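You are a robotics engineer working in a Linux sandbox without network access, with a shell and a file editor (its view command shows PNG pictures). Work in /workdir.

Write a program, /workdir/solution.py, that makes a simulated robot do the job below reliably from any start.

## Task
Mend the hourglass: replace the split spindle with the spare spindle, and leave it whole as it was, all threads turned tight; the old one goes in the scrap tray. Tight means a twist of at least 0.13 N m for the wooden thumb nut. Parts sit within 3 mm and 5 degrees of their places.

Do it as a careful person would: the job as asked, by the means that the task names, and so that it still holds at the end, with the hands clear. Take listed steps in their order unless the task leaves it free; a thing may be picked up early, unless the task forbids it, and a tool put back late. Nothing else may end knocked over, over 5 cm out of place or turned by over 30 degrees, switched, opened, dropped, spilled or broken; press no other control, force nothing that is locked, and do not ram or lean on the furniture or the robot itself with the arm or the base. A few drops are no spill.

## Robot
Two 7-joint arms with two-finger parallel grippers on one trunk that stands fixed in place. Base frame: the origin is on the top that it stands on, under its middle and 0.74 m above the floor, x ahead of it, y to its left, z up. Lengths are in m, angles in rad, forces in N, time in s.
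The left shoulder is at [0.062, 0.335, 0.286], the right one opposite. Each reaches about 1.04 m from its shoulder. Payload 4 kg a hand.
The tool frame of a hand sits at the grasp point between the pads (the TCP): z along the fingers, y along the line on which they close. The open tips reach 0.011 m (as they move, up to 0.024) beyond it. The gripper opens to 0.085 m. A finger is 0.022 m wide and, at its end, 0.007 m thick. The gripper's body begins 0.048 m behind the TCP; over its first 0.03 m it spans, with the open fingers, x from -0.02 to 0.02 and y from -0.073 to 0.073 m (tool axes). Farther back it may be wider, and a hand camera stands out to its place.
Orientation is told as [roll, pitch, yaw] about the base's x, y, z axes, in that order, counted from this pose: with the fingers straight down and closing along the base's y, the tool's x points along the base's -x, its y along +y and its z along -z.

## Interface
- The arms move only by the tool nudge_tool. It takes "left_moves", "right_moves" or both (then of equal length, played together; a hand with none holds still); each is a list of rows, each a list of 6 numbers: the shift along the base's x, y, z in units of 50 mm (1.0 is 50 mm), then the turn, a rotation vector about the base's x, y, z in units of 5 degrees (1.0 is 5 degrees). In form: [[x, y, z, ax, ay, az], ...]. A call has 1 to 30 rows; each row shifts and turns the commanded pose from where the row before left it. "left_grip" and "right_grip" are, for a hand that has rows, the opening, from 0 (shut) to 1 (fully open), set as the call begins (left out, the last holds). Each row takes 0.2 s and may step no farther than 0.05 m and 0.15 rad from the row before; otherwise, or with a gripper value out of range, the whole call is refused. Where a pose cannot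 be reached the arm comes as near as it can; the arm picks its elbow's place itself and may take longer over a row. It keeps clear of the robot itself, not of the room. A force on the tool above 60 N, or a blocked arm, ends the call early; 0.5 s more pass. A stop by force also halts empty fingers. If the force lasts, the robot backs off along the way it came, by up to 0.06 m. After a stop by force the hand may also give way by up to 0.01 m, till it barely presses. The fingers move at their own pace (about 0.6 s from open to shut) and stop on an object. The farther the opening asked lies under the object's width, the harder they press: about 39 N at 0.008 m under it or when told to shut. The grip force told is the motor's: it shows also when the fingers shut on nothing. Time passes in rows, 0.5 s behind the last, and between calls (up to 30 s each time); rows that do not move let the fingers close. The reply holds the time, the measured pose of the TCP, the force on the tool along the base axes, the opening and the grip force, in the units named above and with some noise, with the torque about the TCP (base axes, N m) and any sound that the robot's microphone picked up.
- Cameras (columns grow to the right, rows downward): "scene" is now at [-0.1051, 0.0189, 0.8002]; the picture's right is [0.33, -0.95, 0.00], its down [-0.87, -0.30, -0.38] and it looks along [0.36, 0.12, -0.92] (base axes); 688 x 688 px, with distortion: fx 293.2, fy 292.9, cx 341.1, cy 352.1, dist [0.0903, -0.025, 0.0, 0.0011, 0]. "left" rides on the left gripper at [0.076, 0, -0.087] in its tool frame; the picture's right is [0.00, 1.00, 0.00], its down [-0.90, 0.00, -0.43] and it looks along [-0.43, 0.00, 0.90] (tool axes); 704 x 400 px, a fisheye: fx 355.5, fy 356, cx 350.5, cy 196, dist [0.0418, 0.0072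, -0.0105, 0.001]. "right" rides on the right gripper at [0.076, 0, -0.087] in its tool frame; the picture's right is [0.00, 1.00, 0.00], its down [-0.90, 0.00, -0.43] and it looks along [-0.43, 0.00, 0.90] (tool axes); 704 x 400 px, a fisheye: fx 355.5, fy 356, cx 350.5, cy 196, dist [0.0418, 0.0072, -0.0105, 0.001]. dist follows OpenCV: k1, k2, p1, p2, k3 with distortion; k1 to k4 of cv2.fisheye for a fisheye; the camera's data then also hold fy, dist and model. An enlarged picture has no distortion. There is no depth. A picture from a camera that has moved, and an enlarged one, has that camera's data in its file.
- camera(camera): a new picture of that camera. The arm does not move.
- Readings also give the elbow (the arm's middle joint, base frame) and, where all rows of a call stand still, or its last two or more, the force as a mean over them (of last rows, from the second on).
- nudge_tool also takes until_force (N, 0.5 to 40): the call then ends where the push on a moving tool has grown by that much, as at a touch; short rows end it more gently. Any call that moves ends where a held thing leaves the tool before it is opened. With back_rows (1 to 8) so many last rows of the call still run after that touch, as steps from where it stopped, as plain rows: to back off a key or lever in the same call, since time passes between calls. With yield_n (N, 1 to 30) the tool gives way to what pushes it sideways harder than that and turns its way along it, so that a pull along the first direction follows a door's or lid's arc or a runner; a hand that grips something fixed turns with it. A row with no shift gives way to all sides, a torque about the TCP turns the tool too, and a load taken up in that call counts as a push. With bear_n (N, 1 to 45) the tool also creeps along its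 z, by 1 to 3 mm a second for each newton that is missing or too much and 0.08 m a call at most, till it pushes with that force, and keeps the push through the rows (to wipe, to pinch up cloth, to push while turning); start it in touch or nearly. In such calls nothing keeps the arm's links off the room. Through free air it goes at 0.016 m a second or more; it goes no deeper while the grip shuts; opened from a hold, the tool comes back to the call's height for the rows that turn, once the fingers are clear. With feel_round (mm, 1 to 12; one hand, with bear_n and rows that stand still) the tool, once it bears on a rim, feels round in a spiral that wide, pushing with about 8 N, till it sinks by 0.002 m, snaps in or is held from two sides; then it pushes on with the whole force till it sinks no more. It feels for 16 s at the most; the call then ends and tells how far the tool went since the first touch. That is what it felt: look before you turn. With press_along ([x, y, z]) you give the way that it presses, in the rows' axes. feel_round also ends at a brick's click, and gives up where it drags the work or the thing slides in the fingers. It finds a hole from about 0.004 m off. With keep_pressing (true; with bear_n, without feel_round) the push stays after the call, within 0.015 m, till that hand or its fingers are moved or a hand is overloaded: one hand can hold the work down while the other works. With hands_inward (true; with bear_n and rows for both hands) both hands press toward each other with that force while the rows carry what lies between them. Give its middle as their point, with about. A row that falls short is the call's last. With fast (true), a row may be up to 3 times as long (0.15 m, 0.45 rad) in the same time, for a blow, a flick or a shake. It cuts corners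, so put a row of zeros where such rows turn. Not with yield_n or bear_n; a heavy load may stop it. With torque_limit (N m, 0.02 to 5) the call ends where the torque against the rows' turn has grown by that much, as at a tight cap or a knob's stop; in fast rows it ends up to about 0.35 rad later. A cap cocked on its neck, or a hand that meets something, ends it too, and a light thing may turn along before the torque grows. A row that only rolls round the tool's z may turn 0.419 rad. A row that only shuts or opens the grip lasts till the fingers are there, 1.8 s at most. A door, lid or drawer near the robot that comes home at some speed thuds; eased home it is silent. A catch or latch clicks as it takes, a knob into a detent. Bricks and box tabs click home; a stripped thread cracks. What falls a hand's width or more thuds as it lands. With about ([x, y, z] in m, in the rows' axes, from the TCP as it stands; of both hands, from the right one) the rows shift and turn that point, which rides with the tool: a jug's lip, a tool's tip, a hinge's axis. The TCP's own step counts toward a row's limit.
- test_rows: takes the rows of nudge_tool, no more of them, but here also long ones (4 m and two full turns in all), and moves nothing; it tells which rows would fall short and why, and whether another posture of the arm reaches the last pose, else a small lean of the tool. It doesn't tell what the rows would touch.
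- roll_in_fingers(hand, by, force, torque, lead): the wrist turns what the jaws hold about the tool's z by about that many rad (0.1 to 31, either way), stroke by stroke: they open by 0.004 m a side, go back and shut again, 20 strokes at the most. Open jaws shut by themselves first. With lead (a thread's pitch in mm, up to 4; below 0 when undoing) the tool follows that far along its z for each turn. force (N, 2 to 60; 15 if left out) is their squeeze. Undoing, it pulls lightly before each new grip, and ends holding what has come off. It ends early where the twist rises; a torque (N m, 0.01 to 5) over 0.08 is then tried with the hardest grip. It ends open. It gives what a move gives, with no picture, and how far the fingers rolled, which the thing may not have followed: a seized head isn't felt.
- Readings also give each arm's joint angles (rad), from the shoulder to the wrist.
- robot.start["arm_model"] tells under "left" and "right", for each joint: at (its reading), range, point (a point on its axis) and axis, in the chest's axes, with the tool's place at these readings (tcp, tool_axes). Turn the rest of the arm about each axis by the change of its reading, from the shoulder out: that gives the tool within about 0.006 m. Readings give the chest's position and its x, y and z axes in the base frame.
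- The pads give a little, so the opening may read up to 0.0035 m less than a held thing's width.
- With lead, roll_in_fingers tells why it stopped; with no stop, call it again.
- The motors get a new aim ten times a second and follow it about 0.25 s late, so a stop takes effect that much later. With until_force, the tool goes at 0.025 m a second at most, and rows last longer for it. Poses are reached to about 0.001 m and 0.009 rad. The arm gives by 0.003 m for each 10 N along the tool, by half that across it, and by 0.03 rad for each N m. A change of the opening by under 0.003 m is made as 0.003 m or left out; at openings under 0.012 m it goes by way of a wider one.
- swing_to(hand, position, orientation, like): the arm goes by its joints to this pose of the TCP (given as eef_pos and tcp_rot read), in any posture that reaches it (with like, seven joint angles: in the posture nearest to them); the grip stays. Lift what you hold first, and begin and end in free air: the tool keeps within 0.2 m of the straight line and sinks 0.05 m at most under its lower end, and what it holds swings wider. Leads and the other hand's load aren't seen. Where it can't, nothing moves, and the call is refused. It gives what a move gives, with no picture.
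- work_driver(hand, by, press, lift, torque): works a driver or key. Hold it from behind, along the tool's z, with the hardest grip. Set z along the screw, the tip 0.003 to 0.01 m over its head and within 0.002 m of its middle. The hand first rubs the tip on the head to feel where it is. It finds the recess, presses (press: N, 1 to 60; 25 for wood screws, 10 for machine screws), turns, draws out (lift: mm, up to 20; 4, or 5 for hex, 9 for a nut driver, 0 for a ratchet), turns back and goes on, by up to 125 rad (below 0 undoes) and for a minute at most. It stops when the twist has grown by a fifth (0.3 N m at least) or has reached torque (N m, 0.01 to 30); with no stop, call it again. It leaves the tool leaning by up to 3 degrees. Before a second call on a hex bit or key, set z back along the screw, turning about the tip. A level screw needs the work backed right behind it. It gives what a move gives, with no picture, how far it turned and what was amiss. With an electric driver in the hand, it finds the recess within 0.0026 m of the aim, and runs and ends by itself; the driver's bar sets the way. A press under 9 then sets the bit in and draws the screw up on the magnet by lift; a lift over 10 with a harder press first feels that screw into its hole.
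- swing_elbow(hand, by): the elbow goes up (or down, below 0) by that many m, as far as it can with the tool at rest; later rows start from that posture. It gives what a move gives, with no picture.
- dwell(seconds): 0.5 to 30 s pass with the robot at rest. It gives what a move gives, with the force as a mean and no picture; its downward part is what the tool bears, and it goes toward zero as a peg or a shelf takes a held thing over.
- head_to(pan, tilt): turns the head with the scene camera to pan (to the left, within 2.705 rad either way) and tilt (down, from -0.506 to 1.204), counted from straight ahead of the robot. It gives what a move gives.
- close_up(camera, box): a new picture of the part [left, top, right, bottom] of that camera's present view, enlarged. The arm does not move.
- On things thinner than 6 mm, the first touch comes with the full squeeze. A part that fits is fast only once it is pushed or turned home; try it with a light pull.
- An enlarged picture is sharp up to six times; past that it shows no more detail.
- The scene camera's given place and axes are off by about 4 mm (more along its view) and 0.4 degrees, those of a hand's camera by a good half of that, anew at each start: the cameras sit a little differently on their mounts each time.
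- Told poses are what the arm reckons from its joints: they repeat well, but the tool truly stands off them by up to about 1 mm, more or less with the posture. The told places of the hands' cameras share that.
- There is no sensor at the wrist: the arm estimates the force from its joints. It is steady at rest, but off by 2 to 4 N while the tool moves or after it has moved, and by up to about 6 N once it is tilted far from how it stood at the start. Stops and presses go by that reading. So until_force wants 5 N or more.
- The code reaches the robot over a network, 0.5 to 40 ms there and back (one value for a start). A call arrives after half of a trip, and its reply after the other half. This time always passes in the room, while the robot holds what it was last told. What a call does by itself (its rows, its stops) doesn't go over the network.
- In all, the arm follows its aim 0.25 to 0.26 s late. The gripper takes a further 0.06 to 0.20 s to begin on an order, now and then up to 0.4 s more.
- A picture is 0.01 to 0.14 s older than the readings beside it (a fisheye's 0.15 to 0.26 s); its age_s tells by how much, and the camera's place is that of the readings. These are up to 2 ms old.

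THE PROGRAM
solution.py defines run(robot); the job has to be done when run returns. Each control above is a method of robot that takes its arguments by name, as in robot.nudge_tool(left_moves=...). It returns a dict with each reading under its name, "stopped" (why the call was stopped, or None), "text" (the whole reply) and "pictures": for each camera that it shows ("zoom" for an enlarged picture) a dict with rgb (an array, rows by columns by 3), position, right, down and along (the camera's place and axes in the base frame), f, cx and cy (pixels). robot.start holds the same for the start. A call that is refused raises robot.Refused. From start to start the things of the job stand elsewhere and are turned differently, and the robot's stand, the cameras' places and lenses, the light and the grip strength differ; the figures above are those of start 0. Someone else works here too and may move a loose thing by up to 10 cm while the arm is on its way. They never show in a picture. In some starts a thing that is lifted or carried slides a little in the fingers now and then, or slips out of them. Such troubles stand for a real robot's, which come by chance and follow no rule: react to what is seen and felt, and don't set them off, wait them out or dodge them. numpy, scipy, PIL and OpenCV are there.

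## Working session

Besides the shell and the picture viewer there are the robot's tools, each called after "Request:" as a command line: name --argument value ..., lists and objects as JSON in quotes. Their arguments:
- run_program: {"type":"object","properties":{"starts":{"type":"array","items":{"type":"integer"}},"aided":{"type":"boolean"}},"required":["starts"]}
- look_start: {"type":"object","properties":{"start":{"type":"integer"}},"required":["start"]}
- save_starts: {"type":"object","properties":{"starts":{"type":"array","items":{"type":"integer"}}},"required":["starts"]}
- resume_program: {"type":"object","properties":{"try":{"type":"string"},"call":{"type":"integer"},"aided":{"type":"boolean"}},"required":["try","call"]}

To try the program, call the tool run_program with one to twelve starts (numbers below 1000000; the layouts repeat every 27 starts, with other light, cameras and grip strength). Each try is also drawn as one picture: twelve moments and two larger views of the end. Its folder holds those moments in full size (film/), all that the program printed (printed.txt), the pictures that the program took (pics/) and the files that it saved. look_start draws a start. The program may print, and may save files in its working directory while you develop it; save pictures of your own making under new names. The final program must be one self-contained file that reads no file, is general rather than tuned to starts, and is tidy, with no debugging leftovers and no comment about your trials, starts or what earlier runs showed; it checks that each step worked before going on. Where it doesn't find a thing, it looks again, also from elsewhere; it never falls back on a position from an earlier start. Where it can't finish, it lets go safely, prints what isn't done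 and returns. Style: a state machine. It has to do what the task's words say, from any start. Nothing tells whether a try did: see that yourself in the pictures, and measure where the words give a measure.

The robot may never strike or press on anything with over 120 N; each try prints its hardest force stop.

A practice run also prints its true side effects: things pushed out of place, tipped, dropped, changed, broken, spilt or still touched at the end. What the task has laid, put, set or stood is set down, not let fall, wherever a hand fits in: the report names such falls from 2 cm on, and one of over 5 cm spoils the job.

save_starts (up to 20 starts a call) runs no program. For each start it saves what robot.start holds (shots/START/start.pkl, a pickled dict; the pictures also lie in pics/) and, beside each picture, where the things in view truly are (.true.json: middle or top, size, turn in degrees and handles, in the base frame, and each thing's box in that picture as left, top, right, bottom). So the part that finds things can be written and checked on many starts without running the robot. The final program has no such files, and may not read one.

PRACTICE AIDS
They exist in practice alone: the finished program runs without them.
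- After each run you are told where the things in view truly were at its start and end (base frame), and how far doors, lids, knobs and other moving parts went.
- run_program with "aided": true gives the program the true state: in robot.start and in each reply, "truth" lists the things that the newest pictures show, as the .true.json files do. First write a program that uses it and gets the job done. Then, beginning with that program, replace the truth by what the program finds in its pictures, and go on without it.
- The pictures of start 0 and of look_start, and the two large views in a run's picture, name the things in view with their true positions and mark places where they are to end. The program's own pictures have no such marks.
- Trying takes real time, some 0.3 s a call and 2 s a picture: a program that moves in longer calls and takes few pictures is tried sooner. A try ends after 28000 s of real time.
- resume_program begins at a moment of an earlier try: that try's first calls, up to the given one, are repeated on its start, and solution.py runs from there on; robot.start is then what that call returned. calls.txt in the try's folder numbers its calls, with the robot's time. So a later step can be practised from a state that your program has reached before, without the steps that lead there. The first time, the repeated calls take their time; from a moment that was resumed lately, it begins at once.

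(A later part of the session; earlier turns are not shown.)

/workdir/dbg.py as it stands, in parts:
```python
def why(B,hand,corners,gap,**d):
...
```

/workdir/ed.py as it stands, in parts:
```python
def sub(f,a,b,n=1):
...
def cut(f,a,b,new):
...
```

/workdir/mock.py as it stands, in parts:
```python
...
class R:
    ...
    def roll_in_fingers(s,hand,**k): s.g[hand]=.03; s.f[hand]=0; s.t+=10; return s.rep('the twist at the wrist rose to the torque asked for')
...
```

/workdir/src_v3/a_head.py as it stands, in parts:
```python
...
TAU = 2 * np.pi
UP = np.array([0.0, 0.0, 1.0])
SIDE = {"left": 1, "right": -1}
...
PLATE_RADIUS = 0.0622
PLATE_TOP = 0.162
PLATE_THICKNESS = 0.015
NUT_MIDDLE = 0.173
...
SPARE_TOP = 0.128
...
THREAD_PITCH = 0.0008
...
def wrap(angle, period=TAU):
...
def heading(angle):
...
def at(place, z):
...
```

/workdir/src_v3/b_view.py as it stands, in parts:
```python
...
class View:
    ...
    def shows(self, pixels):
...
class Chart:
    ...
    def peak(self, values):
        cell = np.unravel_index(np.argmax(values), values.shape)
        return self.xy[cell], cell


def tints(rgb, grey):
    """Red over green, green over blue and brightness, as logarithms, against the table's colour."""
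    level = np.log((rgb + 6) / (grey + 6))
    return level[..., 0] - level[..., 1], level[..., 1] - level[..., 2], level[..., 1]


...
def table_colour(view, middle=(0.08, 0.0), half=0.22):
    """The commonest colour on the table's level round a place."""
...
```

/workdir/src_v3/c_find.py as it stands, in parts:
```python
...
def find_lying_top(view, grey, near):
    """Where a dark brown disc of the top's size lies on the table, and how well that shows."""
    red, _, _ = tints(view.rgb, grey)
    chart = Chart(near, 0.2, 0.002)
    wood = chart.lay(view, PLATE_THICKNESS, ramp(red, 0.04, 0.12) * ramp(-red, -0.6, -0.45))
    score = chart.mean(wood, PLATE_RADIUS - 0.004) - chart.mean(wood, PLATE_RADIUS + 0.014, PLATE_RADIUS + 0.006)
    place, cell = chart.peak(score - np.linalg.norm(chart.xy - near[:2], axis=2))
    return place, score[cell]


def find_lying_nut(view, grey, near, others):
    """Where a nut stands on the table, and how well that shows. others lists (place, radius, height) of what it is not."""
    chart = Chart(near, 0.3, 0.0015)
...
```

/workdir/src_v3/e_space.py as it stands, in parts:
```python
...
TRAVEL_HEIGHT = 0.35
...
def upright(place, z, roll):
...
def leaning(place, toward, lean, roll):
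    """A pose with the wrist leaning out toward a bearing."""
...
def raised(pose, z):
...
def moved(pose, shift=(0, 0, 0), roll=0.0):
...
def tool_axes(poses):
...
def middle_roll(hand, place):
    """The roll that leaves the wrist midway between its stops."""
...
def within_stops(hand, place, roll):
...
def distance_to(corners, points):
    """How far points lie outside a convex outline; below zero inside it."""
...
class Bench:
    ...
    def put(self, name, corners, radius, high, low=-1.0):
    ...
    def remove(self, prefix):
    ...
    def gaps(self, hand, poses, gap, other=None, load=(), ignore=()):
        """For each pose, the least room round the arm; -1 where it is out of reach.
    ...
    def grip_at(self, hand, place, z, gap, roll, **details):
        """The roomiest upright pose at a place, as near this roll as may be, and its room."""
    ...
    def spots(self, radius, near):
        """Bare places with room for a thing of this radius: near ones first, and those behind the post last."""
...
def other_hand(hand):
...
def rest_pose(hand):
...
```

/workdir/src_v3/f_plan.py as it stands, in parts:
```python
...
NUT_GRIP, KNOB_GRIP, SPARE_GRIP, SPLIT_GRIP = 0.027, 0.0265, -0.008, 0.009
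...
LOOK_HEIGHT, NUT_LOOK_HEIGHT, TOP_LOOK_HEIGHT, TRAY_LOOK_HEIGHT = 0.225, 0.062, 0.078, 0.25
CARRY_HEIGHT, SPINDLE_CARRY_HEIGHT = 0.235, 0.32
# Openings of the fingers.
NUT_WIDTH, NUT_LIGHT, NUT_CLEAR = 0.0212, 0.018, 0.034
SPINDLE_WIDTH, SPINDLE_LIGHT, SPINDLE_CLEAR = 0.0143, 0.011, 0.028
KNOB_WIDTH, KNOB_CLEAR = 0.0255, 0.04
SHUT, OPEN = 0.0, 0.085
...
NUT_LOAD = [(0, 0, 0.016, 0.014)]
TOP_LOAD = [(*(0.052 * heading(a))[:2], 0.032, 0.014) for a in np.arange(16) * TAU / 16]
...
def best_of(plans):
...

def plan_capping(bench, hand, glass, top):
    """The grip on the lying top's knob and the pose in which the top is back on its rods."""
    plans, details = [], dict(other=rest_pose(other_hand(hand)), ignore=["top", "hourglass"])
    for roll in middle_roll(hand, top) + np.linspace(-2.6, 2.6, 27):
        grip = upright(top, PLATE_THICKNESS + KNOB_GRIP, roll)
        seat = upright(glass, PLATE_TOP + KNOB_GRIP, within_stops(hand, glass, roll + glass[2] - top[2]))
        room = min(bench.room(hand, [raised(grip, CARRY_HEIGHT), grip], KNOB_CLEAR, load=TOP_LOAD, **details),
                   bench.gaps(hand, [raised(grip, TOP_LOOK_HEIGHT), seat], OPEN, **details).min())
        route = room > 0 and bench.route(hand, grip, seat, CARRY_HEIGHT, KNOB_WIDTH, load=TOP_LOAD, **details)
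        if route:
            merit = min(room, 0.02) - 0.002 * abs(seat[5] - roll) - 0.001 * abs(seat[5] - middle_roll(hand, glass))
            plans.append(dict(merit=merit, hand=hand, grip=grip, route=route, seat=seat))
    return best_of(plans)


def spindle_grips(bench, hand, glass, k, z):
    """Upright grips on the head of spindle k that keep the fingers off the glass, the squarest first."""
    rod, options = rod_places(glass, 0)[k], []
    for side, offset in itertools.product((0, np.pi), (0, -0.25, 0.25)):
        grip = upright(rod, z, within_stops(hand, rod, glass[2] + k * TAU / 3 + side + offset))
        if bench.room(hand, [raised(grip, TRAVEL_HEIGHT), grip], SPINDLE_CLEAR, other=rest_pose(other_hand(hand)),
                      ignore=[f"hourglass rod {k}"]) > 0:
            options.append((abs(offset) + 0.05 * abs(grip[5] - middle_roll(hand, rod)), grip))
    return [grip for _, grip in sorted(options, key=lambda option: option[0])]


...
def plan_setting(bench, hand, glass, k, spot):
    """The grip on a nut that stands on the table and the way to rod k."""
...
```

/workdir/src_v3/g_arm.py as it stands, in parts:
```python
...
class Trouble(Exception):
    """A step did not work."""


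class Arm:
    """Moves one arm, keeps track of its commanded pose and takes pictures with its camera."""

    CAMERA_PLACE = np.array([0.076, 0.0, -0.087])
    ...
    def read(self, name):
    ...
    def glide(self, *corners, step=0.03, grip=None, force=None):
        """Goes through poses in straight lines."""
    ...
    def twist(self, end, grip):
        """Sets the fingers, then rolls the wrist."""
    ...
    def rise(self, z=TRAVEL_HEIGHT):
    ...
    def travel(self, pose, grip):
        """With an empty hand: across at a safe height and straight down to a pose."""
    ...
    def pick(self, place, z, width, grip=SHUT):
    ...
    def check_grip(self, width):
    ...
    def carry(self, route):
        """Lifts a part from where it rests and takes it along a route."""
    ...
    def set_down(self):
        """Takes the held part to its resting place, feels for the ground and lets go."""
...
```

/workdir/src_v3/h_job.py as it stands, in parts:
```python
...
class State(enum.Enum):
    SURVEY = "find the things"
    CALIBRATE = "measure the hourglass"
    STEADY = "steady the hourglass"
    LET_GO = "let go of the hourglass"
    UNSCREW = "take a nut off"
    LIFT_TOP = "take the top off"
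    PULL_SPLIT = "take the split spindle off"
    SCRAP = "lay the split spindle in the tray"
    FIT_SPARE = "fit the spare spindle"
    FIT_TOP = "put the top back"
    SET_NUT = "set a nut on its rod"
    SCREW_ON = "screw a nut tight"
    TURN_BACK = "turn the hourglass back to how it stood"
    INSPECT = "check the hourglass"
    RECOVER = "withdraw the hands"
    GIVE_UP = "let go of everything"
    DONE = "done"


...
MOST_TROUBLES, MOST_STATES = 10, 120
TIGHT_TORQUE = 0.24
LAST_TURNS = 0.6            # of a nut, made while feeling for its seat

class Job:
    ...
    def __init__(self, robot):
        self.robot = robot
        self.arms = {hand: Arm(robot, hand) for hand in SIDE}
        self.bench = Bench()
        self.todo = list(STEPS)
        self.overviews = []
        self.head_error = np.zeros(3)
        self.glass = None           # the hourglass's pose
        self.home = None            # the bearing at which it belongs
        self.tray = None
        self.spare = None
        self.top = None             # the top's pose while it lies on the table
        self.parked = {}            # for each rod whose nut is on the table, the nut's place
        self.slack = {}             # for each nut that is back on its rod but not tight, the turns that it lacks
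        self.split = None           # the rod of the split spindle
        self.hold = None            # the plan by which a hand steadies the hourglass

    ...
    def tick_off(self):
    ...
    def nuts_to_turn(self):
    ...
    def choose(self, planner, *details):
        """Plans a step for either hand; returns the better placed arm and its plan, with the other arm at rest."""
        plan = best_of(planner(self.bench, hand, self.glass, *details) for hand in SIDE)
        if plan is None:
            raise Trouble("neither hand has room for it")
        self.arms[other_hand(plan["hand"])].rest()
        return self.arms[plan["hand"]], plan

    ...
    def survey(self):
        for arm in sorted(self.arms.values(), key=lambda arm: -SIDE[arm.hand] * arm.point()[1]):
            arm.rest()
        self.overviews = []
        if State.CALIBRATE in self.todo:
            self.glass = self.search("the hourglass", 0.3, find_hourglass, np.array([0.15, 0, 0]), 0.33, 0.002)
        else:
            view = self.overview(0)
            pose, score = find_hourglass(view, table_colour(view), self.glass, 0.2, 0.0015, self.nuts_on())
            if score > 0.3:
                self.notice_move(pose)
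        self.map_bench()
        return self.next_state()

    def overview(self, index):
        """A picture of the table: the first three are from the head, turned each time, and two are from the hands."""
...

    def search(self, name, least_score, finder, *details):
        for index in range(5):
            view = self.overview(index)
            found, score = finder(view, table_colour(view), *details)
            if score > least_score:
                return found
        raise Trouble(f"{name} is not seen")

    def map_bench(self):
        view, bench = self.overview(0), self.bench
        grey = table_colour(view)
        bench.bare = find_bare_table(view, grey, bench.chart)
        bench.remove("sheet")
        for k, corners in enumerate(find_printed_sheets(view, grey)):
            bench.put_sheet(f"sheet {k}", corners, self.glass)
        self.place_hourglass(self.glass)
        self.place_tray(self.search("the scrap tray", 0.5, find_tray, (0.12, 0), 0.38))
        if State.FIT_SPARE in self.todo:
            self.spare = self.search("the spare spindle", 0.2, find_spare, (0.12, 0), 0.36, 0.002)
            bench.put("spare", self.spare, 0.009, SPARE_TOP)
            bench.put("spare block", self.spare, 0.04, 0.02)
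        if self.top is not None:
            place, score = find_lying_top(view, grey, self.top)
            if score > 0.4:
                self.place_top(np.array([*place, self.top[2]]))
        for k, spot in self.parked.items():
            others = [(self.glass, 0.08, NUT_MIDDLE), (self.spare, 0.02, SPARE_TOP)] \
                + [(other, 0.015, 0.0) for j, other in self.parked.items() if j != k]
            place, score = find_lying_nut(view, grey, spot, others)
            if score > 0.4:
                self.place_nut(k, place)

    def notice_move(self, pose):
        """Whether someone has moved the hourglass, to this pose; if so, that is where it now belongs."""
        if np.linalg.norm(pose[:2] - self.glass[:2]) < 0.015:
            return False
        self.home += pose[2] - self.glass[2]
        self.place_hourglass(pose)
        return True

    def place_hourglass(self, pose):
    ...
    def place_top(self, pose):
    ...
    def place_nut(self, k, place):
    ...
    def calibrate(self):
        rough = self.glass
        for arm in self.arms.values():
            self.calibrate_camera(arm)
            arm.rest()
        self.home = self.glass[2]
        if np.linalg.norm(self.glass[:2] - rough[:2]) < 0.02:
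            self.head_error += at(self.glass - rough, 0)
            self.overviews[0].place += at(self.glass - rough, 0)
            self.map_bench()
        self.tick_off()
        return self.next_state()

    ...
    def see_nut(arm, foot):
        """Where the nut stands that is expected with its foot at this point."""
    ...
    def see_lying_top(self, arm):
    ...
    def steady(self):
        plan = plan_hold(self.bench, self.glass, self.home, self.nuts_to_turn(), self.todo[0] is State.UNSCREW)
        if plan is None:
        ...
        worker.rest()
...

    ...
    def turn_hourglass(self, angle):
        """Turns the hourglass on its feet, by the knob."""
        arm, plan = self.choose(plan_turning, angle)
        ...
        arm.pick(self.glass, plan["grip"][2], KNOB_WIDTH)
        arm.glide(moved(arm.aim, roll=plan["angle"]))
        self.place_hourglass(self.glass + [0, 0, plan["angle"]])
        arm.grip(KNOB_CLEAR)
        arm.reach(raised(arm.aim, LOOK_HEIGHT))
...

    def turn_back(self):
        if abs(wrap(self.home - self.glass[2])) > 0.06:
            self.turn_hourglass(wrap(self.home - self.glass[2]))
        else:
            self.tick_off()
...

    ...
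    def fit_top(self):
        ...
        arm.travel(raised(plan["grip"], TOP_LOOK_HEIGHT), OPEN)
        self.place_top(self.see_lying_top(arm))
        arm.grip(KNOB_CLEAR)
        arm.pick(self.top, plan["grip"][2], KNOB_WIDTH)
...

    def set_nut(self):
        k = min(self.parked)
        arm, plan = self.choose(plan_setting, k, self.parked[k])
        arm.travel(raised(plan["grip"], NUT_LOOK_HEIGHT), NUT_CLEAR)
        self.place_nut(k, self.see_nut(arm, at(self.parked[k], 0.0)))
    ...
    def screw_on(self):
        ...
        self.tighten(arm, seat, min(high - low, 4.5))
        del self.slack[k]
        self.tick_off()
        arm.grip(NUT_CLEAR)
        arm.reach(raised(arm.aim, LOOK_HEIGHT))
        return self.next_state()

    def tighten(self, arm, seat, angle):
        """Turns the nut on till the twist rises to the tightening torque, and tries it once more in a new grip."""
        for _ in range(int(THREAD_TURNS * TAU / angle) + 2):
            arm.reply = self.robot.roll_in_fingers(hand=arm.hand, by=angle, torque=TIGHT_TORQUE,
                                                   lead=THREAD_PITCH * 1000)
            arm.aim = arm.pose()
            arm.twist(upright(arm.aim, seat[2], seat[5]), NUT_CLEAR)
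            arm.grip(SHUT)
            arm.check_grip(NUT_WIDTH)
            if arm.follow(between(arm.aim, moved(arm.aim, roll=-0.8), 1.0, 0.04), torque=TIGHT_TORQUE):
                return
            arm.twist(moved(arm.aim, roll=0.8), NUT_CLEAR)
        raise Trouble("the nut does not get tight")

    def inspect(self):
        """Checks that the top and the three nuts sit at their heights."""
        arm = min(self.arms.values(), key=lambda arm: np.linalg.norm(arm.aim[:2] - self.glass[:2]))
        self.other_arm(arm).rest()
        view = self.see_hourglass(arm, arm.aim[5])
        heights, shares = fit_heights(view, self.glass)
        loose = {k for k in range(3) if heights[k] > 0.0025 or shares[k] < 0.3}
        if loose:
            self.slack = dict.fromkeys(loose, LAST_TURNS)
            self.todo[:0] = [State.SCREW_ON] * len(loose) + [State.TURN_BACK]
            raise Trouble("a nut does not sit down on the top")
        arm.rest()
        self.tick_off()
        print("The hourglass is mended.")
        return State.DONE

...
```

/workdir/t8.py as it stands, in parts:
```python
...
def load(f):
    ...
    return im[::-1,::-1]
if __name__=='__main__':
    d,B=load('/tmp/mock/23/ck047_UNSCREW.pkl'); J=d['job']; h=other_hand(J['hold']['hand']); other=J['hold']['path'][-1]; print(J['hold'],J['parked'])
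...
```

```bash
cd /workdir; cat ed.py
grep -h "g1[345]\.[0-9]/[12][0-9] " runs/018_start10[35]/log.txt | cut -c1-130 | head -6; cat mock.py | head -80
```

```text
def sub(f,a,b,n=1):
    s=open('/workdir/src/'+f).read(); assert s.count(a)>=1,(f,a)
    if n==1: assert s.count(a)==1,(f,a,s.count(a))
    open('/workdir/src/'+f,'w').write(s.replace(a,b))
def cut(f,a,b,new):
    s=open('/workdir/src/'+f).read(); i=s.index(a); j=s.index(b,i) if b else len(s)
    open('/workdir/src/'+f,'w').write(s[:i]+new+s[j:])
199 t695 nudge r n2 [278.9, -27.0, 155.9] r[0.1, 0.2, -173.7] F[1.4, 1.5, 0.0] Tz0.13 g14.8/18 J3 -0.0   | 
200 t702 nudge r n30 [278.3, -27.4, 306.4] r[0.1, 0.2, -173.7] F[-0.2, -0.4, -1.5] Tz0.14 g14.8/18 J3 -0.0 until_force=12   | base
201 t703 nudge r n4 [278.2, -27.2, 321.2] r[0.0, 0.2, -173.7] F[0.4, 2.5, 0.2] Tz0.13 g14.8/18 J3 -0.0 until_force=12   | split1(2
202 t707 nudge r n14 [154.7, 137.1, 251.3] r[0.1, 0.1, 179.8] F[0.9, -0.1, 0.8] Tz0.07 g14.8/18 J3 -0.1   | split1(154,137,182 y93
203 t708 nudge r n1 [154.7, 137.3, 251.7] r[0.1, 0.1, 179.8] F[0.7, 0.0, 1.0] Tz0.07 g14.8/18 J3 -0.1   | split1(154,137,183 y93 t
205 t711 nudge r n13 [170.5, 158.8, 121.1] r[-0.1, -39.9, 180.0] F[-0.7, 0.1, -2.9] Tz0.35 g14.8/18 J3 -0.3   | split1(126,159,68 
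# dry run of the whole state machine on a surveyed layout; hand vision is stubbed.  mock.py START [split]
import sys,os,re,pickle,time,numpy as np
from ld import *
K=int(sys.argv[1]); SPLIT=int(sys.argv[2]) if len(sys.argv)>2 else None
S=layouts()[K]; start=pickle.load(open('shots/%d/start.pkl'%(K%27),'rb'))
src=open('solution.py').read(); d='/tmp/mock/%d'%K
os.makedirs(d,exist_ok=True); os.chdir(d); os.system('rm -f %s/*'%d)
exec(src)
base=[t for t in S['truth'] if t['name']=='hourglass base'][0]
class R:
    class Refused(Exception): pass
    def __init__(s):
        s.start={**start,'truth':S['truth']}; s.t=0; s.stop=None
        s.p={h:np.array(start[h+'_eef_pos'],float) for h in SIDE}; s.R={h:Rotation.from_euler('xyz',start[h+'_tcp_rot']) for h in SIDE}; s.g={h:.085 for h in SIDE}; s.f={h:0 for h in SIDE}
    def rep(s,stop=None,**k):
        r=dict(start); r.update(time_s=s.t,stopped=stop,text='',truth=S['truth'],**k)
        for h in SIDE:
            r[h+'_eef_pos']=s.p[h].tolist(); r[h+'_tcp_rot']=s.R[h].as_euler('xyz').tolist(); r[h+'_finger_gap']=s.g[h]; r[h+'_gripper_force']=s.f[h]
            A=s.R[h].as_matrix()@np.diag([-1.,1,-1]); hg=np.cross(UP,-A[:,2]); n=np.linalg.norm(hg); l=hg*np.arctan2(n,-A[2,2])/max(n,1e-9)
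            r[h+'_joint angles']=posture(h,np.array([[*s.p[h],*l[:2],bearing(turn(l).T@A[:,0])]]))[0][0].tolist()
        return r
    def nudge_tool(s,**k):
        stop=None
        for h in SIDE:
            rows=k.get(h+'_moves')
            if rows is None: continue
            assert 1<=len(rows)<=30
            if h+'_grip' in k:
                assert 0<=k[h+'_grip']<=1; g=k[h+'_grip']*.085; tag=_L[0].tag; tilted=s.R[h].apply([0,0,1])[2]<.9
                w=.0145 if tilted or tag in('pull_split','fit_spare') else .0212 if tag in('unscrew','screw_on','set_nut') else .0255
                s.g[h]=max(g,w); s.f[h]=20*(g<w)
            for r in rows:
                r=np.array(r); assert np.linalg.norm(r[:3])<=1.0001
                a=np.radians(5*r[3:]); z=s.R[h].apply([0,0,1])
                assert np.linalg.norm(a)<=.15 or (np.linalg.norm(np.cross(a,z))<.01 and np.linalg.norm(r[:3])<.02),(r,z)
                s.p[h]=s.p[h]+r[:3]*.05; s.R[h]=Rotation.from_rotvec(a)*s.R[h]
            if k.get('until_force')==5 and len(rows)<30: stop='the force on the tool changed by as much as was asked'; s.p[h]=s.p[h]+[0,0,.003]
            if k.get('torque_limit'): stop='the torque grew by the amount asked'
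            s.t+=.2*len(rows)+.5
        return s.rep(stop)
    def swing_to(s,hand,position,orientation,like):
        s.p[hand]=np.array(position); s.R[hand]=Rotation.from_euler('xyz',orientation); s.t+=3; return s.rep()
    def head_to(s,**k): return s.rep()
    def roll_in_fingers(s,hand,**k): s.g[hand]=.03; s.f[hand]=0; s.t+=10; return s.rep('the twist at the wrist rose to the torque asked for')
    def camera(s,camera): return dict(text='',pictures={'scene':S['scene']})
    def close_up(s,camera,box):
        assert box[2]>box[0] and box[3]>box[1],box
        return dict(text='',pictures={'zoom':S['zoom'] if camera=='scene' else S['views'][0][0]})
def cc(self,arm): arm.grey=table_colour(self.overviews[0]); self.place_hourglass(np.array([*base['centre'][:2],np.radians(base['yaw']-90)]))
Job.calibrate_camera=cc
_fh=find_hourglass
find_hourglass=lambda v,g,guess,half,step,nuts=(0,1,2):_fh(v,g,guess,half,step,nuts) if _L[0].tag=='survey' else (guess.copy(),1.)
match_outlines=lambda v,parts,guess,spans:(parts(guess),(np.array(guess,float),np.ones(3)))[1]
fit_outlines=lambda sights,guess,spread,start=None:(sights(np.array(guess)),(np.array(guess,float),np.ones(8)))[1]
_ft=find_tray; find_tray=lambda v,g,m,h:_ft(v,g,m,h) if h>.3 else (m.copy(),1.)
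_fs=find_spare; find_spare=lambda v,g,m,h,s:_fs(v,g,m,h,s) if h>.3 else (m.copy(),1.)
_nm=nut_marks; bump=lambda ch:1-np.linalg.norm(ch.xy-ch.xy.mean((0,1)),axis=2)
nut_marks=lambda v,g,ch,f:_nm(v,g,ch,f) if ch.step>.001 else bump(ch)
_rm=rod_marks; rod_marks=lambda v,g,ch:_rm(v,g,ch) if ch.step>.001 else bump(ch)
tray_filling=lambda *a:.2
find_split=lambda *a:(SPLIT or 0,1.)
out=[]
def tell(name,f):
    fn=globals()[name]
    def g(*a,**k): r=fn(*a,**k); out.append(f(r) if r else name[5:7]+'-'); return r
    globals()[name]=g
tell('plan_hold',lambda p:'[H%s m%.1f spin%.0f %s]'%(p['hand'][0],p['merit']-2*len(p['nuts']),np.degrees(p['spin']),''.join(map(str,p['nuts']))))
for n in 'pulling fetching capping lifting setting'.split(): tell('plan_'+n,lambda p,n=n:'%s%s%d'%(n[:2],p['hand'][0].upper(),p['merit']*1000))
t0=time.time(); run(R()); print(K%27,' '.join(out),'%.0fs'%(time.time()-t0))
```

```bash
cd /workdir; cat > e1.py <<'E'
from ed import *
# ---- plans
sub('f_plan.py','NUT_WIDTH, NUT_LIGHT, NUT_CLEAR = 0.0212, 0.018, 0.034','NUT_WIDTH, NUT_LIGHT, NUT_FIRM, NUT_CLEAR = 0.0212, 0.018, 0.016, 0.034')
cut('f_plan.py','def plan_capping','def spindle_grips','''def plan_capping(bench, hand, glass, top):
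    """The grip on the lying top's knob and the pose in which the top is back on its rods."""
    plans, other = [], rest_pose(other_hand(hand))
    empty, laden = dict(other=other, ignore=["top"]), dict(other=other, ignore=["top", "hourglass"], load=TOP_LOAD)
    for roll in middle_roll(hand, top) + np.linspace(-2.6, 2.6, 27):
        grip = upright(top, PLATE_THICKNESS + KNOB_GRIP, roll)
        seat = upright(glass, PLATE_TOP + KNOB_GRIP, within_stops(hand, glass, roll + glass[2] - top[2]))
        descent = [raised(grip, CARRY_HEIGHT), raised(grip, TOP_LOOK_HEIGHT)]
        room = min(bench.room(hand, descent, OPEN, **empty), bench.room(hand, [descent[1], grip], KNOB_CLEAR, **empty),
                   bench.room(hand, descent, KNOB_WIDTH, **laden), bench.gaps(hand, seat, OPEN, **laden).min())
        route = room > 0 and bench.route(hand, grip, seat, CARRY_HEIGHT, KNOB_WIDTH, **laden)
        if route:
            merit = min(room, 0.02) - 0.002 * abs(seat[5] - roll) - 0.001 * abs(seat[5] - middle_roll(hand, glass))
            plans.append(dict(merit=merit, hand=hand, grip=grip, route=route, seat=seat))
    return best_of(plans)


''')
s=open('src/f_plan.py').read().rstrip('\n')+'''


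def slanted_grip(hand, spot, toward, lean, side):
    """A grip on a standing nut with the wrist leaning out toward a bearing; the pads stay upright."""
    tips = at(spot, 0.003 + 0.011 * np.sin(lean)) - 0.01 * lean * heading(toward)
    pose = leaning(tips, toward, lean, within_stops(hand, spot, toward + side))
    return moved(pose, -0.024 * tool_axes(pose)[:, 2])


def plan_freeing(bench, hand, glass, k, spot):
    """A slanted grip on a nut that no upright hand can get at, and the way to a better spot."""
    options, details = [], dict(other=rest_pose(other_hand(hand)), ignore=[f"nut {k}"])
    for toward, lean, side in itertools.product(np.arange(18) * TAU / 18, (0.2, 0.35, 0.5), (0, np.pi)):
        grip = slanted_grip(hand, spot, toward, lean, side)
        room = bench.room(hand, [raised(grip, TRAVEL_HEIGHT), grip], NUT_CLEAR, **details)
        if room > 0:
            options.append((min(room, 0.02) - 0.02 * lean, grip))
    for merit, grip in sorted(options, key=lambda option: -option[0])[:4]:
        for place in bench.spots(0.03, spot)[::3]:
            end = moved(grip, at(place - spot, 0))
            route = bench.grip_at(hand, place, NUT_GRIP, KNOB_CLEAR, grip[5], **details)[1] > 0.012 \\
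                and bench.room(hand, [raised(end, TRAVEL_HEIGHT), end], KNOB_CLEAR, **details) > 0.006 \\
                and bench.route(hand, grip, end, CARRY_HEIGHT, NUT_WIDTH, load=NUT_LOAD, **details)
            if route and any(plan_setting(bench, either, glass, k, place) for either in SIDE):
                return dict(merit=merit, hand=hand, grip=grip, route=route, end=end, place=place)
    return None
'''
open('src/f_plan.py','w').write(s)
# ---- finders
sub('c_find.py','''    place, cell = chart.peak(score - np.linalg.norm(chart.xy - near[:2], axis=2))
    return place, score[cell]


def find_lying_nut(view, grey, near, others):
    """Where a nut stands on the table, and how well that shows. others lists (place, radius, height) of what it is not."""''','''    return chart.nearest_peak(score, near)


def find_lying_nut(view, grey, near, others):
    """Where a nut stands on the table, and how well that shows. others lists (place, radius, height) to leave out."""''')
sub('c_find.py','''    place, cell = chart.peak(score - np.linalg.norm(chart.xy - near[:2], axis=2))
    return place, score[cell]
''','''    return chart.nearest_peak(score, near)
''')
sub('b_view.py','''        return self.xy[cell], cell
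''','''        return self.xy[cell], cell

    def nearest_peak(self, values, near):
        """The best place and its value, where values count the less the farther they lie from a place."""
        values = values - np.linalg.norm(self.xy - near[:2], axis=2)
        place, cell = self.peak(values)
        return place, values[cell]
''')
# ---- job
sub('g_arm.py','''    """A step did not work."""
''','''    """A step did not work."""


class NoRoom(Trouble):
    """Neither hand has room for a step."""
''')
sub('h_job.py','raise Trouble("neither hand has room for it")','raise NoRoom("neither hand has room for it")')
sub('h_job.py','''    SET_NUT = "set a nut on its rod"
''','''    FREE_NUT = "move a nut to where a hand can get at it"
    SET_NUT = "set a nut on its rod"
''')
sub('h_job.py','''TIGHT_TORQUE = 0.24
LAST_TURNS = 0.6 ''','''TIGHT_TORQUE = 0.2
LAST_TURNS = 0.5 ''')
cut('h_job.py','    def tighten','    def inspect','''    def tighten(self, arm, seat, angle):
        """Turns the nut to its seat, then on till firm fingers slip on it, and checks that it resists.

        The slip limits the twist, to about 0.25 N m. Where the seat is not felt, the nut gets a new run-up.
        """
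        for _ in range(10):
            if self.roll_to_seat(arm, seat, angle):
                arm.grip(NUT_FIRM)
                arm.check_grip(NUT_WIDTH)
                arm.glide(moved(arm.aim, roll=-0.7))
                arm.twist(moved(arm.aim, roll=0.7), NUT_CLEAR)
                if self.roll_to_seat(arm, seat, 0.7):
                    return
            arm.twist(moved(arm.aim, roll=-0.8), NUT_CLEAR)
            arm.grip(SHUT)
            arm.check_grip(NUT_WIDTH)
            arm.glide(moved(arm.aim, roll=0.8))
            arm.grip(NUT_CLEAR)
        raise Trouble("the nut does not get tight")

    def roll_to_seat(self, arm, seat, angle):
        """Turns the nut on by this angle at the most; returns whether the twist rose to the tightening torque."""
        reply = self.robot.roll_in_fingers(hand=arm.hand, by=angle, torque=TIGHT_TORQUE, lead=THREAD_PITCH * 1000)
        arm.reply = reply
        arm.aim = arm.pose()
        arm.twist(upright(arm.aim, seat[2], seat[5]), NUT_CLEAR)
        return "rose to the torque" in reply["text"]

''')
sub('h_job.py','''        del self.slack[k]
        self.tick_off()
        arm.grip(NUT_CLEAR)
''','''        del self.slack[k]
        self.tick_off()
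''')
sub('h_job.py','''    def set_nut(self):
        k = min(self.parked)
        arm, plan = self.choose(plan_setting, k, self.parked[k])
''','''    def free_nut(self):
        k = min(self.parked)
        arm, plan = self.choose(plan_freeing, k, self.parked[k])
        spot = at(self.parked[k], 0.0)
        arm.travel(moved(plan["grip"], (NUT_LOOK_HEIGHT - NUT_GRIP) * UP), NUT_CLEAR)
        grip = moved(plan["grip"], self.see_nut(arm, spot) - spot)
        arm.pick(grip, grip[2], NUT_WIDTH)
        arm.carry(plan["route"])
        arm.way_back = [plan["route"][-1], plan["end"]]
        self.place_nut(k, plan["place"])
        arm.set_down()
        arm.rise()
        return State.SET_NUT

    def set_nut(self):
        k = min(self.parked)
        try:
            arm, plan = self.choose(plan_setting, k, self.parked[k])
        except NoRoom:
            return State.FREE_NUT
''')
sub('h_job.py','''        self.place_top(self.see_lying_top(arm))
''','''        planned = self.top
        self.place_top(self.see_lying_top(arm))
        if abs(self.top[2] - planned[2]) > 0.2:
            return State.FIT_TOP
''')
# home as a pose
sub('h_job.py','self.home = None            # the bearing at which it belongs','self.home = None            # the pose in which it belongs')
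sub('h_job.py','self.home += pose[2] - self.glass[2]','self.home += pose - self.glass')
sub('h_job.py','self.home = self.glass[2]','self.home = self.glass.copy()')
sub('h_job.py','self.glass, self.home, self.nuts_to_turn()','self.glass, self.home[2], self.nuts_to_turn()')
sub('h_job.py','''        """Turns the hourglass on its feet, by the knob."""''','''        """Turns the hourglass on its feet, by the knob, and steers it toward its place meanwhile."""''')
sub('h_job.py','''        arm.glide(moved(arm.aim, roll=plan["angle"]))
        self.place_hourglass(self.glass + [0, 0, plan["angle"]])
''','''        most = 0.005 * abs(plan["angle"])
        shift = np.clip((self.home - self.glass)[:2], -most, most)
        arm.glide(moved(arm.aim, at(shift, 0), plan["angle"]))
        self.place_hourglass(self.glass + [*shift, plan["angle"]])
''')
sub('h_job.py','''        if abs(wrap(self.home - self.glass[2])) > 0.06:
            self.turn_hourglass(wrap(self.home - self.glass[2]))
''','''        angle = wrap(self.home[2] - self.glass[2])
        if abs(angle) > 0.06:
            self.turn_hourglass(angle)
''')
# looking again
cut('h_job.py','    def search','    def map_bench','''    def search(self, least_score, finder, *details):
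        """What a finder makes of the first overview in which it scores well enough; None if it does in none."""
        for index in range(5):
            view = self.overview(index)
            found, score = finder(view, table_colour(view), *details)
            if score > least_score:
                return found
        return None

    def find(self, name, *details):
        found = self.search(*details)
        if found is None:
            raise Trouble(f"{name} is not seen")
        return found

''')
sub('h_job.py','self.search("the','self.find("the',3)
cut('h_job.py','''        if self.top is not None:
            place, score = find_lying_top''','    def notice_move','''        if self.top is not None and (place := self.search(0.35, find_lying_top, self.top)) is not None:
            self.place_top(np.array([*place, self.top[2]]))
        for k, spot in self.parked.items():
            others = [(self.glass, 0.07, NUT_MIDDLE), (self.spare, 0.02, SPARE_TOP)] \\
                + [(other, 0.015, 0.0) for j, other in self.parked.items() if j != k]
            if (place := self.search(0.25, find_lying_nut, spot, others)) is not None:
                self.place_nut(k, place)

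''')
E
python3 e1.py; ./build.sh dev; python3 --version; grep -h "find_lying" runs/01[678]*/log.txt | cut -c1-70 | sort | uniq -c | sort -k4 | head -70
```

```text
1932 solution.py
Python 3.13.15
      2     ~ find_lying_nut 0.41 [128.9, 64.1]
      1     ~ find_lying_nut 0.42 [140.2, 65.7]
      1     ~ find_lying_nut 0.42 [235.4, 111.9]
      2     ~ find_lying_nut 0.43 [235.4, 111.9]
      3     ~ find_lying_nut 0.44 [235.4, 111.9]
      2     ~ find_lying_nut 0.47 [247.3, -149.5]
      1     ~ find_lying_nut 0.47 [295.5, 86.9]
      1     ~ find_lying_nut 0.47 [296.7, 150.4]
      5     ~ find_lying_nut 0.48 [272.3, -172.1]
      3     ~ find_lying_nut 0.48 [295.5, 86.9]
      1     ~ find_lying_nut 0.48 [296.0, 89.7]
      1     ~ find_lying_nut 0.49 [247.3, -149.5]
      1     ~ find_lying_nut 0.49 [32.9, -101.1]
      5     ~ find_lying_nut 0.5 [32.9, -101.1]
      1     ~ find_lying_nut 0.52 [201.5, -134.1]
      5     ~ find_lying_nut 0.53 [201.5, -134.1]
      1     ~ find_lying_nut 0.53 [234.9, 90.0]
      2     ~ find_lying_nut 0.54 [17.8, 101.7]
      2     ~ find_lying_nut 0.54 [234.9, 90.0]
      2     ~ find_lying_nut 0.54 [246.4, -140.0]
      1     ~ find_lying_nut 0.55 [17.8, 101.7]
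      1     ~ find_lying_nut 0.56 [246.4, -140.0]
      1     ~ find_lying_nut 0.56 [325.5, 58.4]
      1     ~ find_lying_nut 0.58 [246.4, -140.0]
      2     ~ find_lying_nut 0.59 [28.0, 175.3]
      1     ~ find_lying_nut 0.6 [28.0, 175.3]
      2     ~ find_lying_nut 0.62 [-41.9, 115.7]
      2     ~ find_lying_nut 0.62 [16.6, 103.7]
      1     ~ find_lying_nut 0.64 [16.6, 103.7]
      1     ~ find_lying_top 0.74 [42.5, -137.5]
      1     ~ find_lying_top 0.75 [42.0, -138.0]
      1     ~ find_lying_top 0.8 [42.7, -134.3]
      2     ~ find_lying_top 1.0 [222.0, 198.0]
      1     ~ find_lying_top 1.0 [233.6, 161.8]
      2     ~ find_lying_top 1.0 [234.0, 162.0]
      1     ~ find_lying_top 1.0 [270.0, 182.0]
```

```bash
cd /workdir; export OMP_NUM_THREADS=1; sed -i "s/return s.rep('the twist at the wrist rose to the torque asked for')/return {**s.rep(),'text':'the twist at the wrist rose to the torque asked for'}/" mock.py; cat allmock.sh; ./allmock.sh 0 1 2 3 4 5 6 7 8 9 10 11 12 13 14 15 16 17 18 19 20 21 23 26 2>&1 | cut -c1-230
```

```text
#!/bin/bash
export OMP_NUM_THREADS=1
printf '%s\n' "$@" | xargs -P2 -I{} sh -c 'python3 mock.py {} 2>&1 | grep -v "^end \|is mended" | uniq | tail -3 | cut -c1-330'
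1 [Hl m1.4 spin0 01] [Hl m0.8 spin120 2] [Hl m1.2 spin0 2] liL-17 liR6 puL65 pu- fe- feR19 ca- caR19 se- seR20 seL17 seR17 se- seR19 [Hl m1.2 spin0 02] [Hl m1.0 spin-120 1] [Hl m1.4 spin0 1] 21s
0 [Hr m1.8 spin0 12] [Hl m1.8 spin0 0] liL-70 liR-162 pu- puR75 feL19 fe- caL19 ca- seL21 seR20 seL18 seR20 seL20 se- [Hr m1.8 spin0 12] [Hl m1.8 spin0 0] 21s
3 [Hl m0.4 spin40 01] [Hl m0.8 spin0 01] [Hl m0.4 spin120 2] [Hl m0.8 spin0 2] liL-35 liR0 puL74 pu- fe- feR19 ca- caR19 seL19 seR19 se- seR20 se- seR19 [Hl m0.8 spin0 02] [Hl m0.4 spin120 1] [Hl m0.8 spin0 1] 23s
2 [Hl m1.7 spin0 02] [Hr m1.6 spin0 1] liL33 liR-192 puL75 puR75 feL19 fe- caL18 ca- seL21 seR21 seL17 seR20 se- seR20 [Hr m1.9 spin0 12] [Hl m1.7 spin0 0] 32s
4 [Hl m1.6 spin0 01] [Hl m1.3 spin140 2] [Hl m1.7 spin0 2] liL-240 liR15 puL74 pu- fe- feR5 ca- caR19 se- seR18 se- seR20 se- seR18 [Hl m1.7 spin0 02] [Hl m1.3 spin120 1] [Hl m1.7 spin0 1] 30s
5 [Hl m1.9 spin0 02] [Hr m1.9 spin0 1] liL-58 liR-142 puL74 puR74 feL3 fe- caL19 ca- seL13 seR21 seL20 seR21 seL21 seR19 [Hl m1.9 spin0 02] [Hr m1.9 spin0 1] 27s
6 [Hr m1.6 spin0 12] [Hr m1.0 spin120 0] [Hr m1.4 spin0 0] li- liR-188 puL67 puR75 feL16 fe- ca- caR19 seL20 seR21 seL18 se- seL15 se- [Hr m1.4 spin0 01] [Hr m1.2 spin-120 2] [Hr m1.6 spin0 2] 28s
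7 [Hl m1.8 spin0 01] [Hl m1.2 spin120 2] [Hl m1.6 spin0 2] liL0 liR5 puL74 pu- fe- feR19 ca- caR19 se- seR20 seL20 seR19 se- seR19 [Hl m1.6 spin0 02] [Hl m1.4 spin-120 1] [Hl m1.8 spin0 1] 27s
8 [Hl m1.5 spin0 01] [Hl m0.9 spin120 2] [Hl m1.3 spin0 2] liL-24 liR7 puL75 pu- fe- feR7 ca- caR19 seL19 seR19 se- seR18 se- seR19 [Hl m1.3 spin0 02] [Hl m1.1 spin-120 1] [Hl m1.5 spin0 1] 24s
9 [Hl m1.9 spin0 01] [Hl m1.3 spin120 2] [Hl m1.7 spin0 2] liL31 liR31 puL74 pu- fe- feR19 caL19 caR19 seL21 seR21 se- seR20 se- seR19 [Hl m1.7 spin0 02] [Hl m1.5 spin-120 1] [Hl m1.9 spin0 1] 28s
10 [Hl m1.7 spin0 01] [Hr m1.7 spin0 2] liL-13 liR4 puL75 pu- fe- feR19 ca- caR19 se- seR19 seL21 seR19 seL20 seR21 [Hl m1.7 spin0 01] [Hr m1.7 spin0 2] 20s
11 [Hl m1.7 spin0 12] [Hl m1.1 spin120 0] [Hl m1.5 spin0 0] liL-89 liR-187 pu- puR73 feL19 fe- caL19 ca- seL20 seR20 se- seR20 seL20 seR20 [Hl m1.5 spin0 01] [Hl m1.3 spin-120 2] [Hl m1.7 spin0 2] 25s
12 [Hl m1.9 spin0 01] [Hr m1.4 spin0 2] liL-59 liR-55 puL73 pu- fe- feR19 ca- caR19 se- seR20 seL19 seR21 seL18 seR19 [Hl m1.9 spin0 01] [Hr m1.4 spin0 2] 22s
14 [Hl m1.7 spin0 01] [Hl m1.1 spin120 2] [Hl m1.5 spin0 2] liL9 liR15 puL68 pu- fe- feR19 caL19 caR19 seL20 seR19 se- seR21 se- seR20 [Hl m1.5 spin0 02] [Hl m1.3 spin-120 1] [Hl m1.7 spin0 1] 19s
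13 [Hl m1.8 spin0 12] [Hr m1.6 spin0 0] liL-18 liR-90 pu- puR75 feL19 feR19 caL19 ca- seL21 seR20 se- seR19 seL21 seR20 [Hl m1.8 spin0 12] [Hr m1.8 spin0 0] 31s
15 [Hl m1.9 spin0 01] [Hl m1.3 spin120 2] [Hl m1.7 spin0 2] liL8 liR33 puL74 pu- fe- feR8 ca- caR19 se- seR21 seL18 seR18 se- seR19 [Hl m1.7 spin0 02] [Hl m1.5 spin-120 1] [Hl m1.9 spin0 1] 23s
16 [Hr m1.8 spin0 12] [Hl m1.7 spin0 0] liL-50 liR-228 pu- puR75 feL19 fe- caL19 ca- seL21 seR21 seL17 seR19 seL21 se- [Hr m1.8 spin0 12] [Hl m1.7 spin0 0] 26s
17 [Hl m1.6 spin0 01] [Hl m1.0 spin120 2] [Hl m1.4 spin0 2] liL-13 liR1 puL69 pu- fe- feR19 ca- caR19 seL18 seR17 seL20 seR20 se- seR20 [Hl m1.4 spin0 02] [Hl m1.2 spin-120 1] [Hl m1.6 spin0 1] 23s
18 [Hr m0.6 spin20 01] [Hr m1.0 spin0 01] [Hr m0.6 spin0 2] liL-200 liR-198 puL74 puR74 feL18 fe- ca- caR19 seL19 seR20 seL19 seR20 seL13 se- [Hr m1.1 spin0 01] [Hr m0.7 spin120 2] [Hr m1.1 spin0 2] 19s
20 [Hl m1.9 spin0 01] [Hl m1.3 spin120 2] [Hl m1.7 spin0 2] liL-51 liR-52 puL75 pu- fe- feR6 caL19 ca- seL12 seR13 seL20 seR19 seL21 seR21 [Hl m1.7 spin0 01] [Hl m1.7 spin0 2] 22s
19 [Hr m1.7 spin0 12] [Hl m0.9 spin120 0] [Hl m1.3 spin0 0] liL-229 liR-232 pu- puR74 feL7 fe- caL9 ca- se- seR19 seL20 seR20 seL19 se- [Hr m1.5 spin0 01] [Hr m1.3 spin-120 2] [Hr m1.7 spin0 2] 40s
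21 [Hl m0.8 spin20 02] [Hl m1.2 spin0 02] [Hr m1.0 spin0 1] liL-88 liR11 puL74 pu- fe- feR5 ca- caR19 seL19 seR19 seL20 seR21 seL20 seR19 [Hl m1.2 spin0 02] [Hr m1.0 spin0 1] 22s
26 [Hl m1.8 spin0 12] [Hl m1.2 spin120 0] [Hl m1.6 spin0 0] liL-174 liR-184 pu- puR75 feL5 fe- caL9 ca- se- seR20 seL17 seR19 se- seR20 [Hl m1.6 spin0 01] [Hl m1.4 spin-120 2] [Hl m1.8 spin0 2] 30s
23 [Hl m1.7 spin0 12] [Hr m0.7 spin120 0] [Hr m1.1 spin0 0] li- liR-171 puL75 puR75 feL1 fe- ca- caR19 seL21 seR21 se- seR18 se- seR20 [Hl m1.6 spin0 01] [Hl m1.4 spin-120 2] [Hl m1.8 spin0 2] 49s
```

```bash
cd /workdir; export OMP_NUM_THREADS=1; cat > t12.py <<'E'
exec(open('t8.py').read().split("if __name__")[0])
import time
rng=np.random.default_rng(0)
def free_places(B,name,near,radius,n):
    out=[]
    for _ in range(3000):
        p=near[:2]+heading(rng.uniform(0,TAU))[:2]*rng.uniform(.04,.1)
        c=np.round((p-B.chart.origin)/B.chart.step).astype(int)
        if (c<0).any() or (c>=B.bare.shape).any(): continue
        nearglass=np.linalg.norm(p-G[:2])<.16
        if B.bare[tuple(c)]<radius and not (nearglass and p[0]<G[0]+.1 and radius<.03): continue
        if all(distance_to(c_,p[None])[0]-r>radius for nm,(c_,r,lo,hi) in B.prisms.items() if lo<.03 and nm!=name): out.append(p)
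        if len(out)==n: break
    return out
for L in sys.argv[1:]:
    res=[]; t0=time.time()
    for f in sorted(glob.glob(f'/tmp/mock/{L}/ck*SET_NUT.pkl')):
        d,B=load(f); J=d['job']; G=J['glass']; k=min(J['parked'])
        for p in free_places(B,f'nut {k}',J['parked'][k],.017,5):
            B.put(f'nut {k}',p,.022,.022)
            if any(plan_setting(B,h,G,k,p) for h in SIDE): res.append('.'); continue
            pl=best_of(plan_freeing(B,h,G,k,p) for h in SIDE)
            res.append('f%d'%(np.linalg.norm(pl['grip'][3:5])*100) if pl else 'X(%d,%d d%d)'%(*(p*1000),np.linalg.norm(p-G[:2])*1000))
    d,B=load(sorted(glob.glob(f'/tmp/mock/{L}/ck*FIT_TOP.pkl'))[0]); J=d['job']; G=J['glass']; res.append(' | ')
    for p in free_places(B,'top',J['top'],.064,5):
        top=np.array([*p,J['top'][2]+rng.uniform(-1,1)]); B.put('top',p,PLATE_RADIUS,.031)
        res.append('.' if any(plan_capping(B,h,G,top) for h in SIDE) else 'X(%d,%d d%d)'%(*(p*1000),np.linalg.norm(p-G[:2])*1000))
    print(L,''.join(res),'%ds'%(time.time()-t0),flush=True)
E
printf '%s\n' 0 1 2 3 4 5 6 7 8 9 10 11 12 13 14 15 16 17 18 19 20 21 23 26 | timeout 560 xargs -P2 -I{} python3 t12.py {}
```

```text
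0 .....f20..f35...... | .X(178,-261 d280)... 10s
1 f20X(-35,61 d206)....f20f35f35...X(72,248 d235).. | ..... 21s
2 .....f20.f35..f20..f35. | X(0,-219 d240).X(-6,-218 d245).. 22s
3 f20...f35f20f20f20.f20.X(28,262 d308)f35.f20 | ..... 30s
5 f20...f20f20.f35f35.f35f35... | .X(-11,-219 d325)... 25s
4 .f20f20f20X(53,46 d100).f20f20f20f20f20f20f20f20f20 | ...X(173,255 d242)X(174,265 d252) 49s
7 f20X(-35,61 d214)....f20f35.....f35. | ..... 21s
6 .....f20f35f20f35..X(21,-256 d187)f20f20X(-5,-279 d218) | ...X(70,197 d439). 34s
9 ..f35..f35f35f20f20...X(28,262 d351)f35. | ..... 19s
8 f20...f35.X(-41,59 d191)..f35f20f20f35X(-19,274 d286). | ..... 31s
10 X(-35,61 d213)...f20.f35....f20f20.. | .X(275,291 d240).X(260,286 d230)X(260,301 d244) 17s
11 .X(168,-142 d189)...f20f35.f20.f35...f20 | ..... 18s
12 X(-35,61 d243)...f35..f20f35.f20..f35f35 | ..... 21s
13 f35.f35f20.f35f35f35X(94,29 d136)f35.f35..f35 | ...X(54,-207 d282). 43s
14 f20f35.f20.f35..f20f20.X(40,250 d293)f20.f35 | ..... 31s
15 f35.f20f35f20.X(225,-76 d81)...f20f20f20.. | ..... 24s
16 ...f35.f35...f20.f20.f35f20 | .X(166,-273 d259)X(190,-286 d270).. 36s
17 ...f35f35.....f20.f20.. | ....X(284,250 d239) 19s
18 f35X(57,-68 d79)f35f35f49.....X(102,-231 d95).... | ..... 15s
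20 ..f35.X(117,55 d90)f35......... | .X(246,320 d204)X(287,323 d226).. 12s
21 .......f20f20....f20. | ..X(160,252 d209).. 12s
19 f20f20..f20f20f35f35.f35.f35..f20 | X(-146,-213 d362)X(-107,-247 d347)X(-104,-255 d349)X(-137,-195 d345)X(-119,-291 d384) 43s
23 ......f20..f20..f35.. | .X(180,289 d447)X(84,198 d345).. 20s
26 .f35..f20f20f35f35.f49.f20f20.. | X(-107,-247 d293)X(-104,-255 d294)X(-119,-291 d327)X(-126,-290 d332)X(-139,-237 d318) 28s
```

```bash
cd /workdir; export OMP_NUM_THREADS=1; cat > t13.py <<'E'
exec(open('t8.py').read().split("if __name__")[0])
import collections
for L,kind,x,y in [(19,'t',-146,-213),(26,'t',-107,-247),(23,'t',84,198),(2,'t',0,-219),(10,'t',275,291),(20,'t',287,323),(1,'n',-35,61),(1,'n',72,248),(3,'n',28,262),(4,'n',53,46),(6,'n',21,-256),(11,'n',168,-142),(13,'n',94,29),(15,'n',225,-76),(18,'n',102,-231),(20,'n',117,55)]:
    d,B=load(sorted(glob.glob(f'/tmp/mock/{L}/ck*'+('FIT_TOP' if kind=='t' else 'SET_NUT')+'.pkl'))[0]); J=d['job']; p=np.array([x,y])/1000
    B.remove('nut') if kind=='n' else B.remove('top')
    for h in SIDE:
        det=dict(other=rest_pose(other_hand(h))); best=(-9,None)
        for toward,lean,side in itertools.product(np.arange(18)*TAU/18,(0,.2,.35,.5,.7),(0,np.pi)):
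            g=moved(slanted_grip(h,p,toward,lean,side),(0,0,.015*(kind=='t')))
            r=B.room(h,[raised(g,.35),g],KNOB_CLEAR if kind=='t' else NUT_CLEAR,**det)
            if min(r,.01)-.001*lean>best[0]: best=(min(r,.01)-.001*lean,g,lean)
        print(L,kind,x,y,h,'lean',best[2],why(B,h,[raised(best[1],.35),best[1]],NUT_CLEAR,**det),end=' || ')
    print()
E
python3 t13.py
```

```text
19 t -146 -213 left lean 0.35 other 0.017 || 19 t -146 -213 right lean 0.2 sheet 1 1 0.017 || 
26 t -107 -247 left lean 0.2 other 0.015 || 26 t -107 -247 right lean 0.35 nut 0 0.052 || 
23 t 84 198 left lean 0.5 post bracket 0.014 || 23 t 84 198 right lean 0.2 other 0.013 || 
2 t 0 -219 left lean 0.2 other 0.022 || 2 t 0 -219 right lean 0.5 post 2 0.014 || 
10 t 275 291 left lean 0.2 nut 2 0.044 || 10 t 275 291 right lean 0.2 other 0.014 || 
20 t 287 323 left lean 0.2 hourglass rod 1 0.128 || 20 t 287 323 right lean 0.35 other 0.017 || 
1 n -35 61 left lean 0.7 post foot 0.001 || 1 n -35 61 right lean 0.35 post 5 -0.003 || 
1 n 72 248 left lean 0.7 left column 0.009 || 1 n 72 248 right lean 0.5 other -0.002 || 
3 n 28 262 left lean 0.7 left column 0.006 || 3 n 28 262 right lean 0.35 other -0.013 || 
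4 n 53 46 left lean 0.7 post 0 -0.028 || 4 n 53 46 right lean 0.35 post foot -0.012 || 
6 n 21 -256 left lean 0.35 other -0.004 || 6 n 21 -256 right lean 0.7 right column 0.011 || 
11 n 168 -142 left lean 0 block 0.013 || 11 n 168 -142 right lean 0.2 block 0.013 || 
13 n 94 29 left lean 0.2 post bracket -0.004 || 13 n 94 29 right lean 0.35 post bracket -0.001 || 
15 n 225 -76 left lean 0.35 hourglass base -0.001 || 15 n 225 -76 right lean 0.35 sheet 0 1 -0.005 || 
18 n 102 -231 left lean 0.7 other 0.003 || 18 n 102 -231 right lean 0.7 hourglass base 0.004 || 
20 n 117 55 left lean 0.5 hourglass top -0.001 || 20 n 117 55 right lean 0.7 hourglass base 0.001 || 
```

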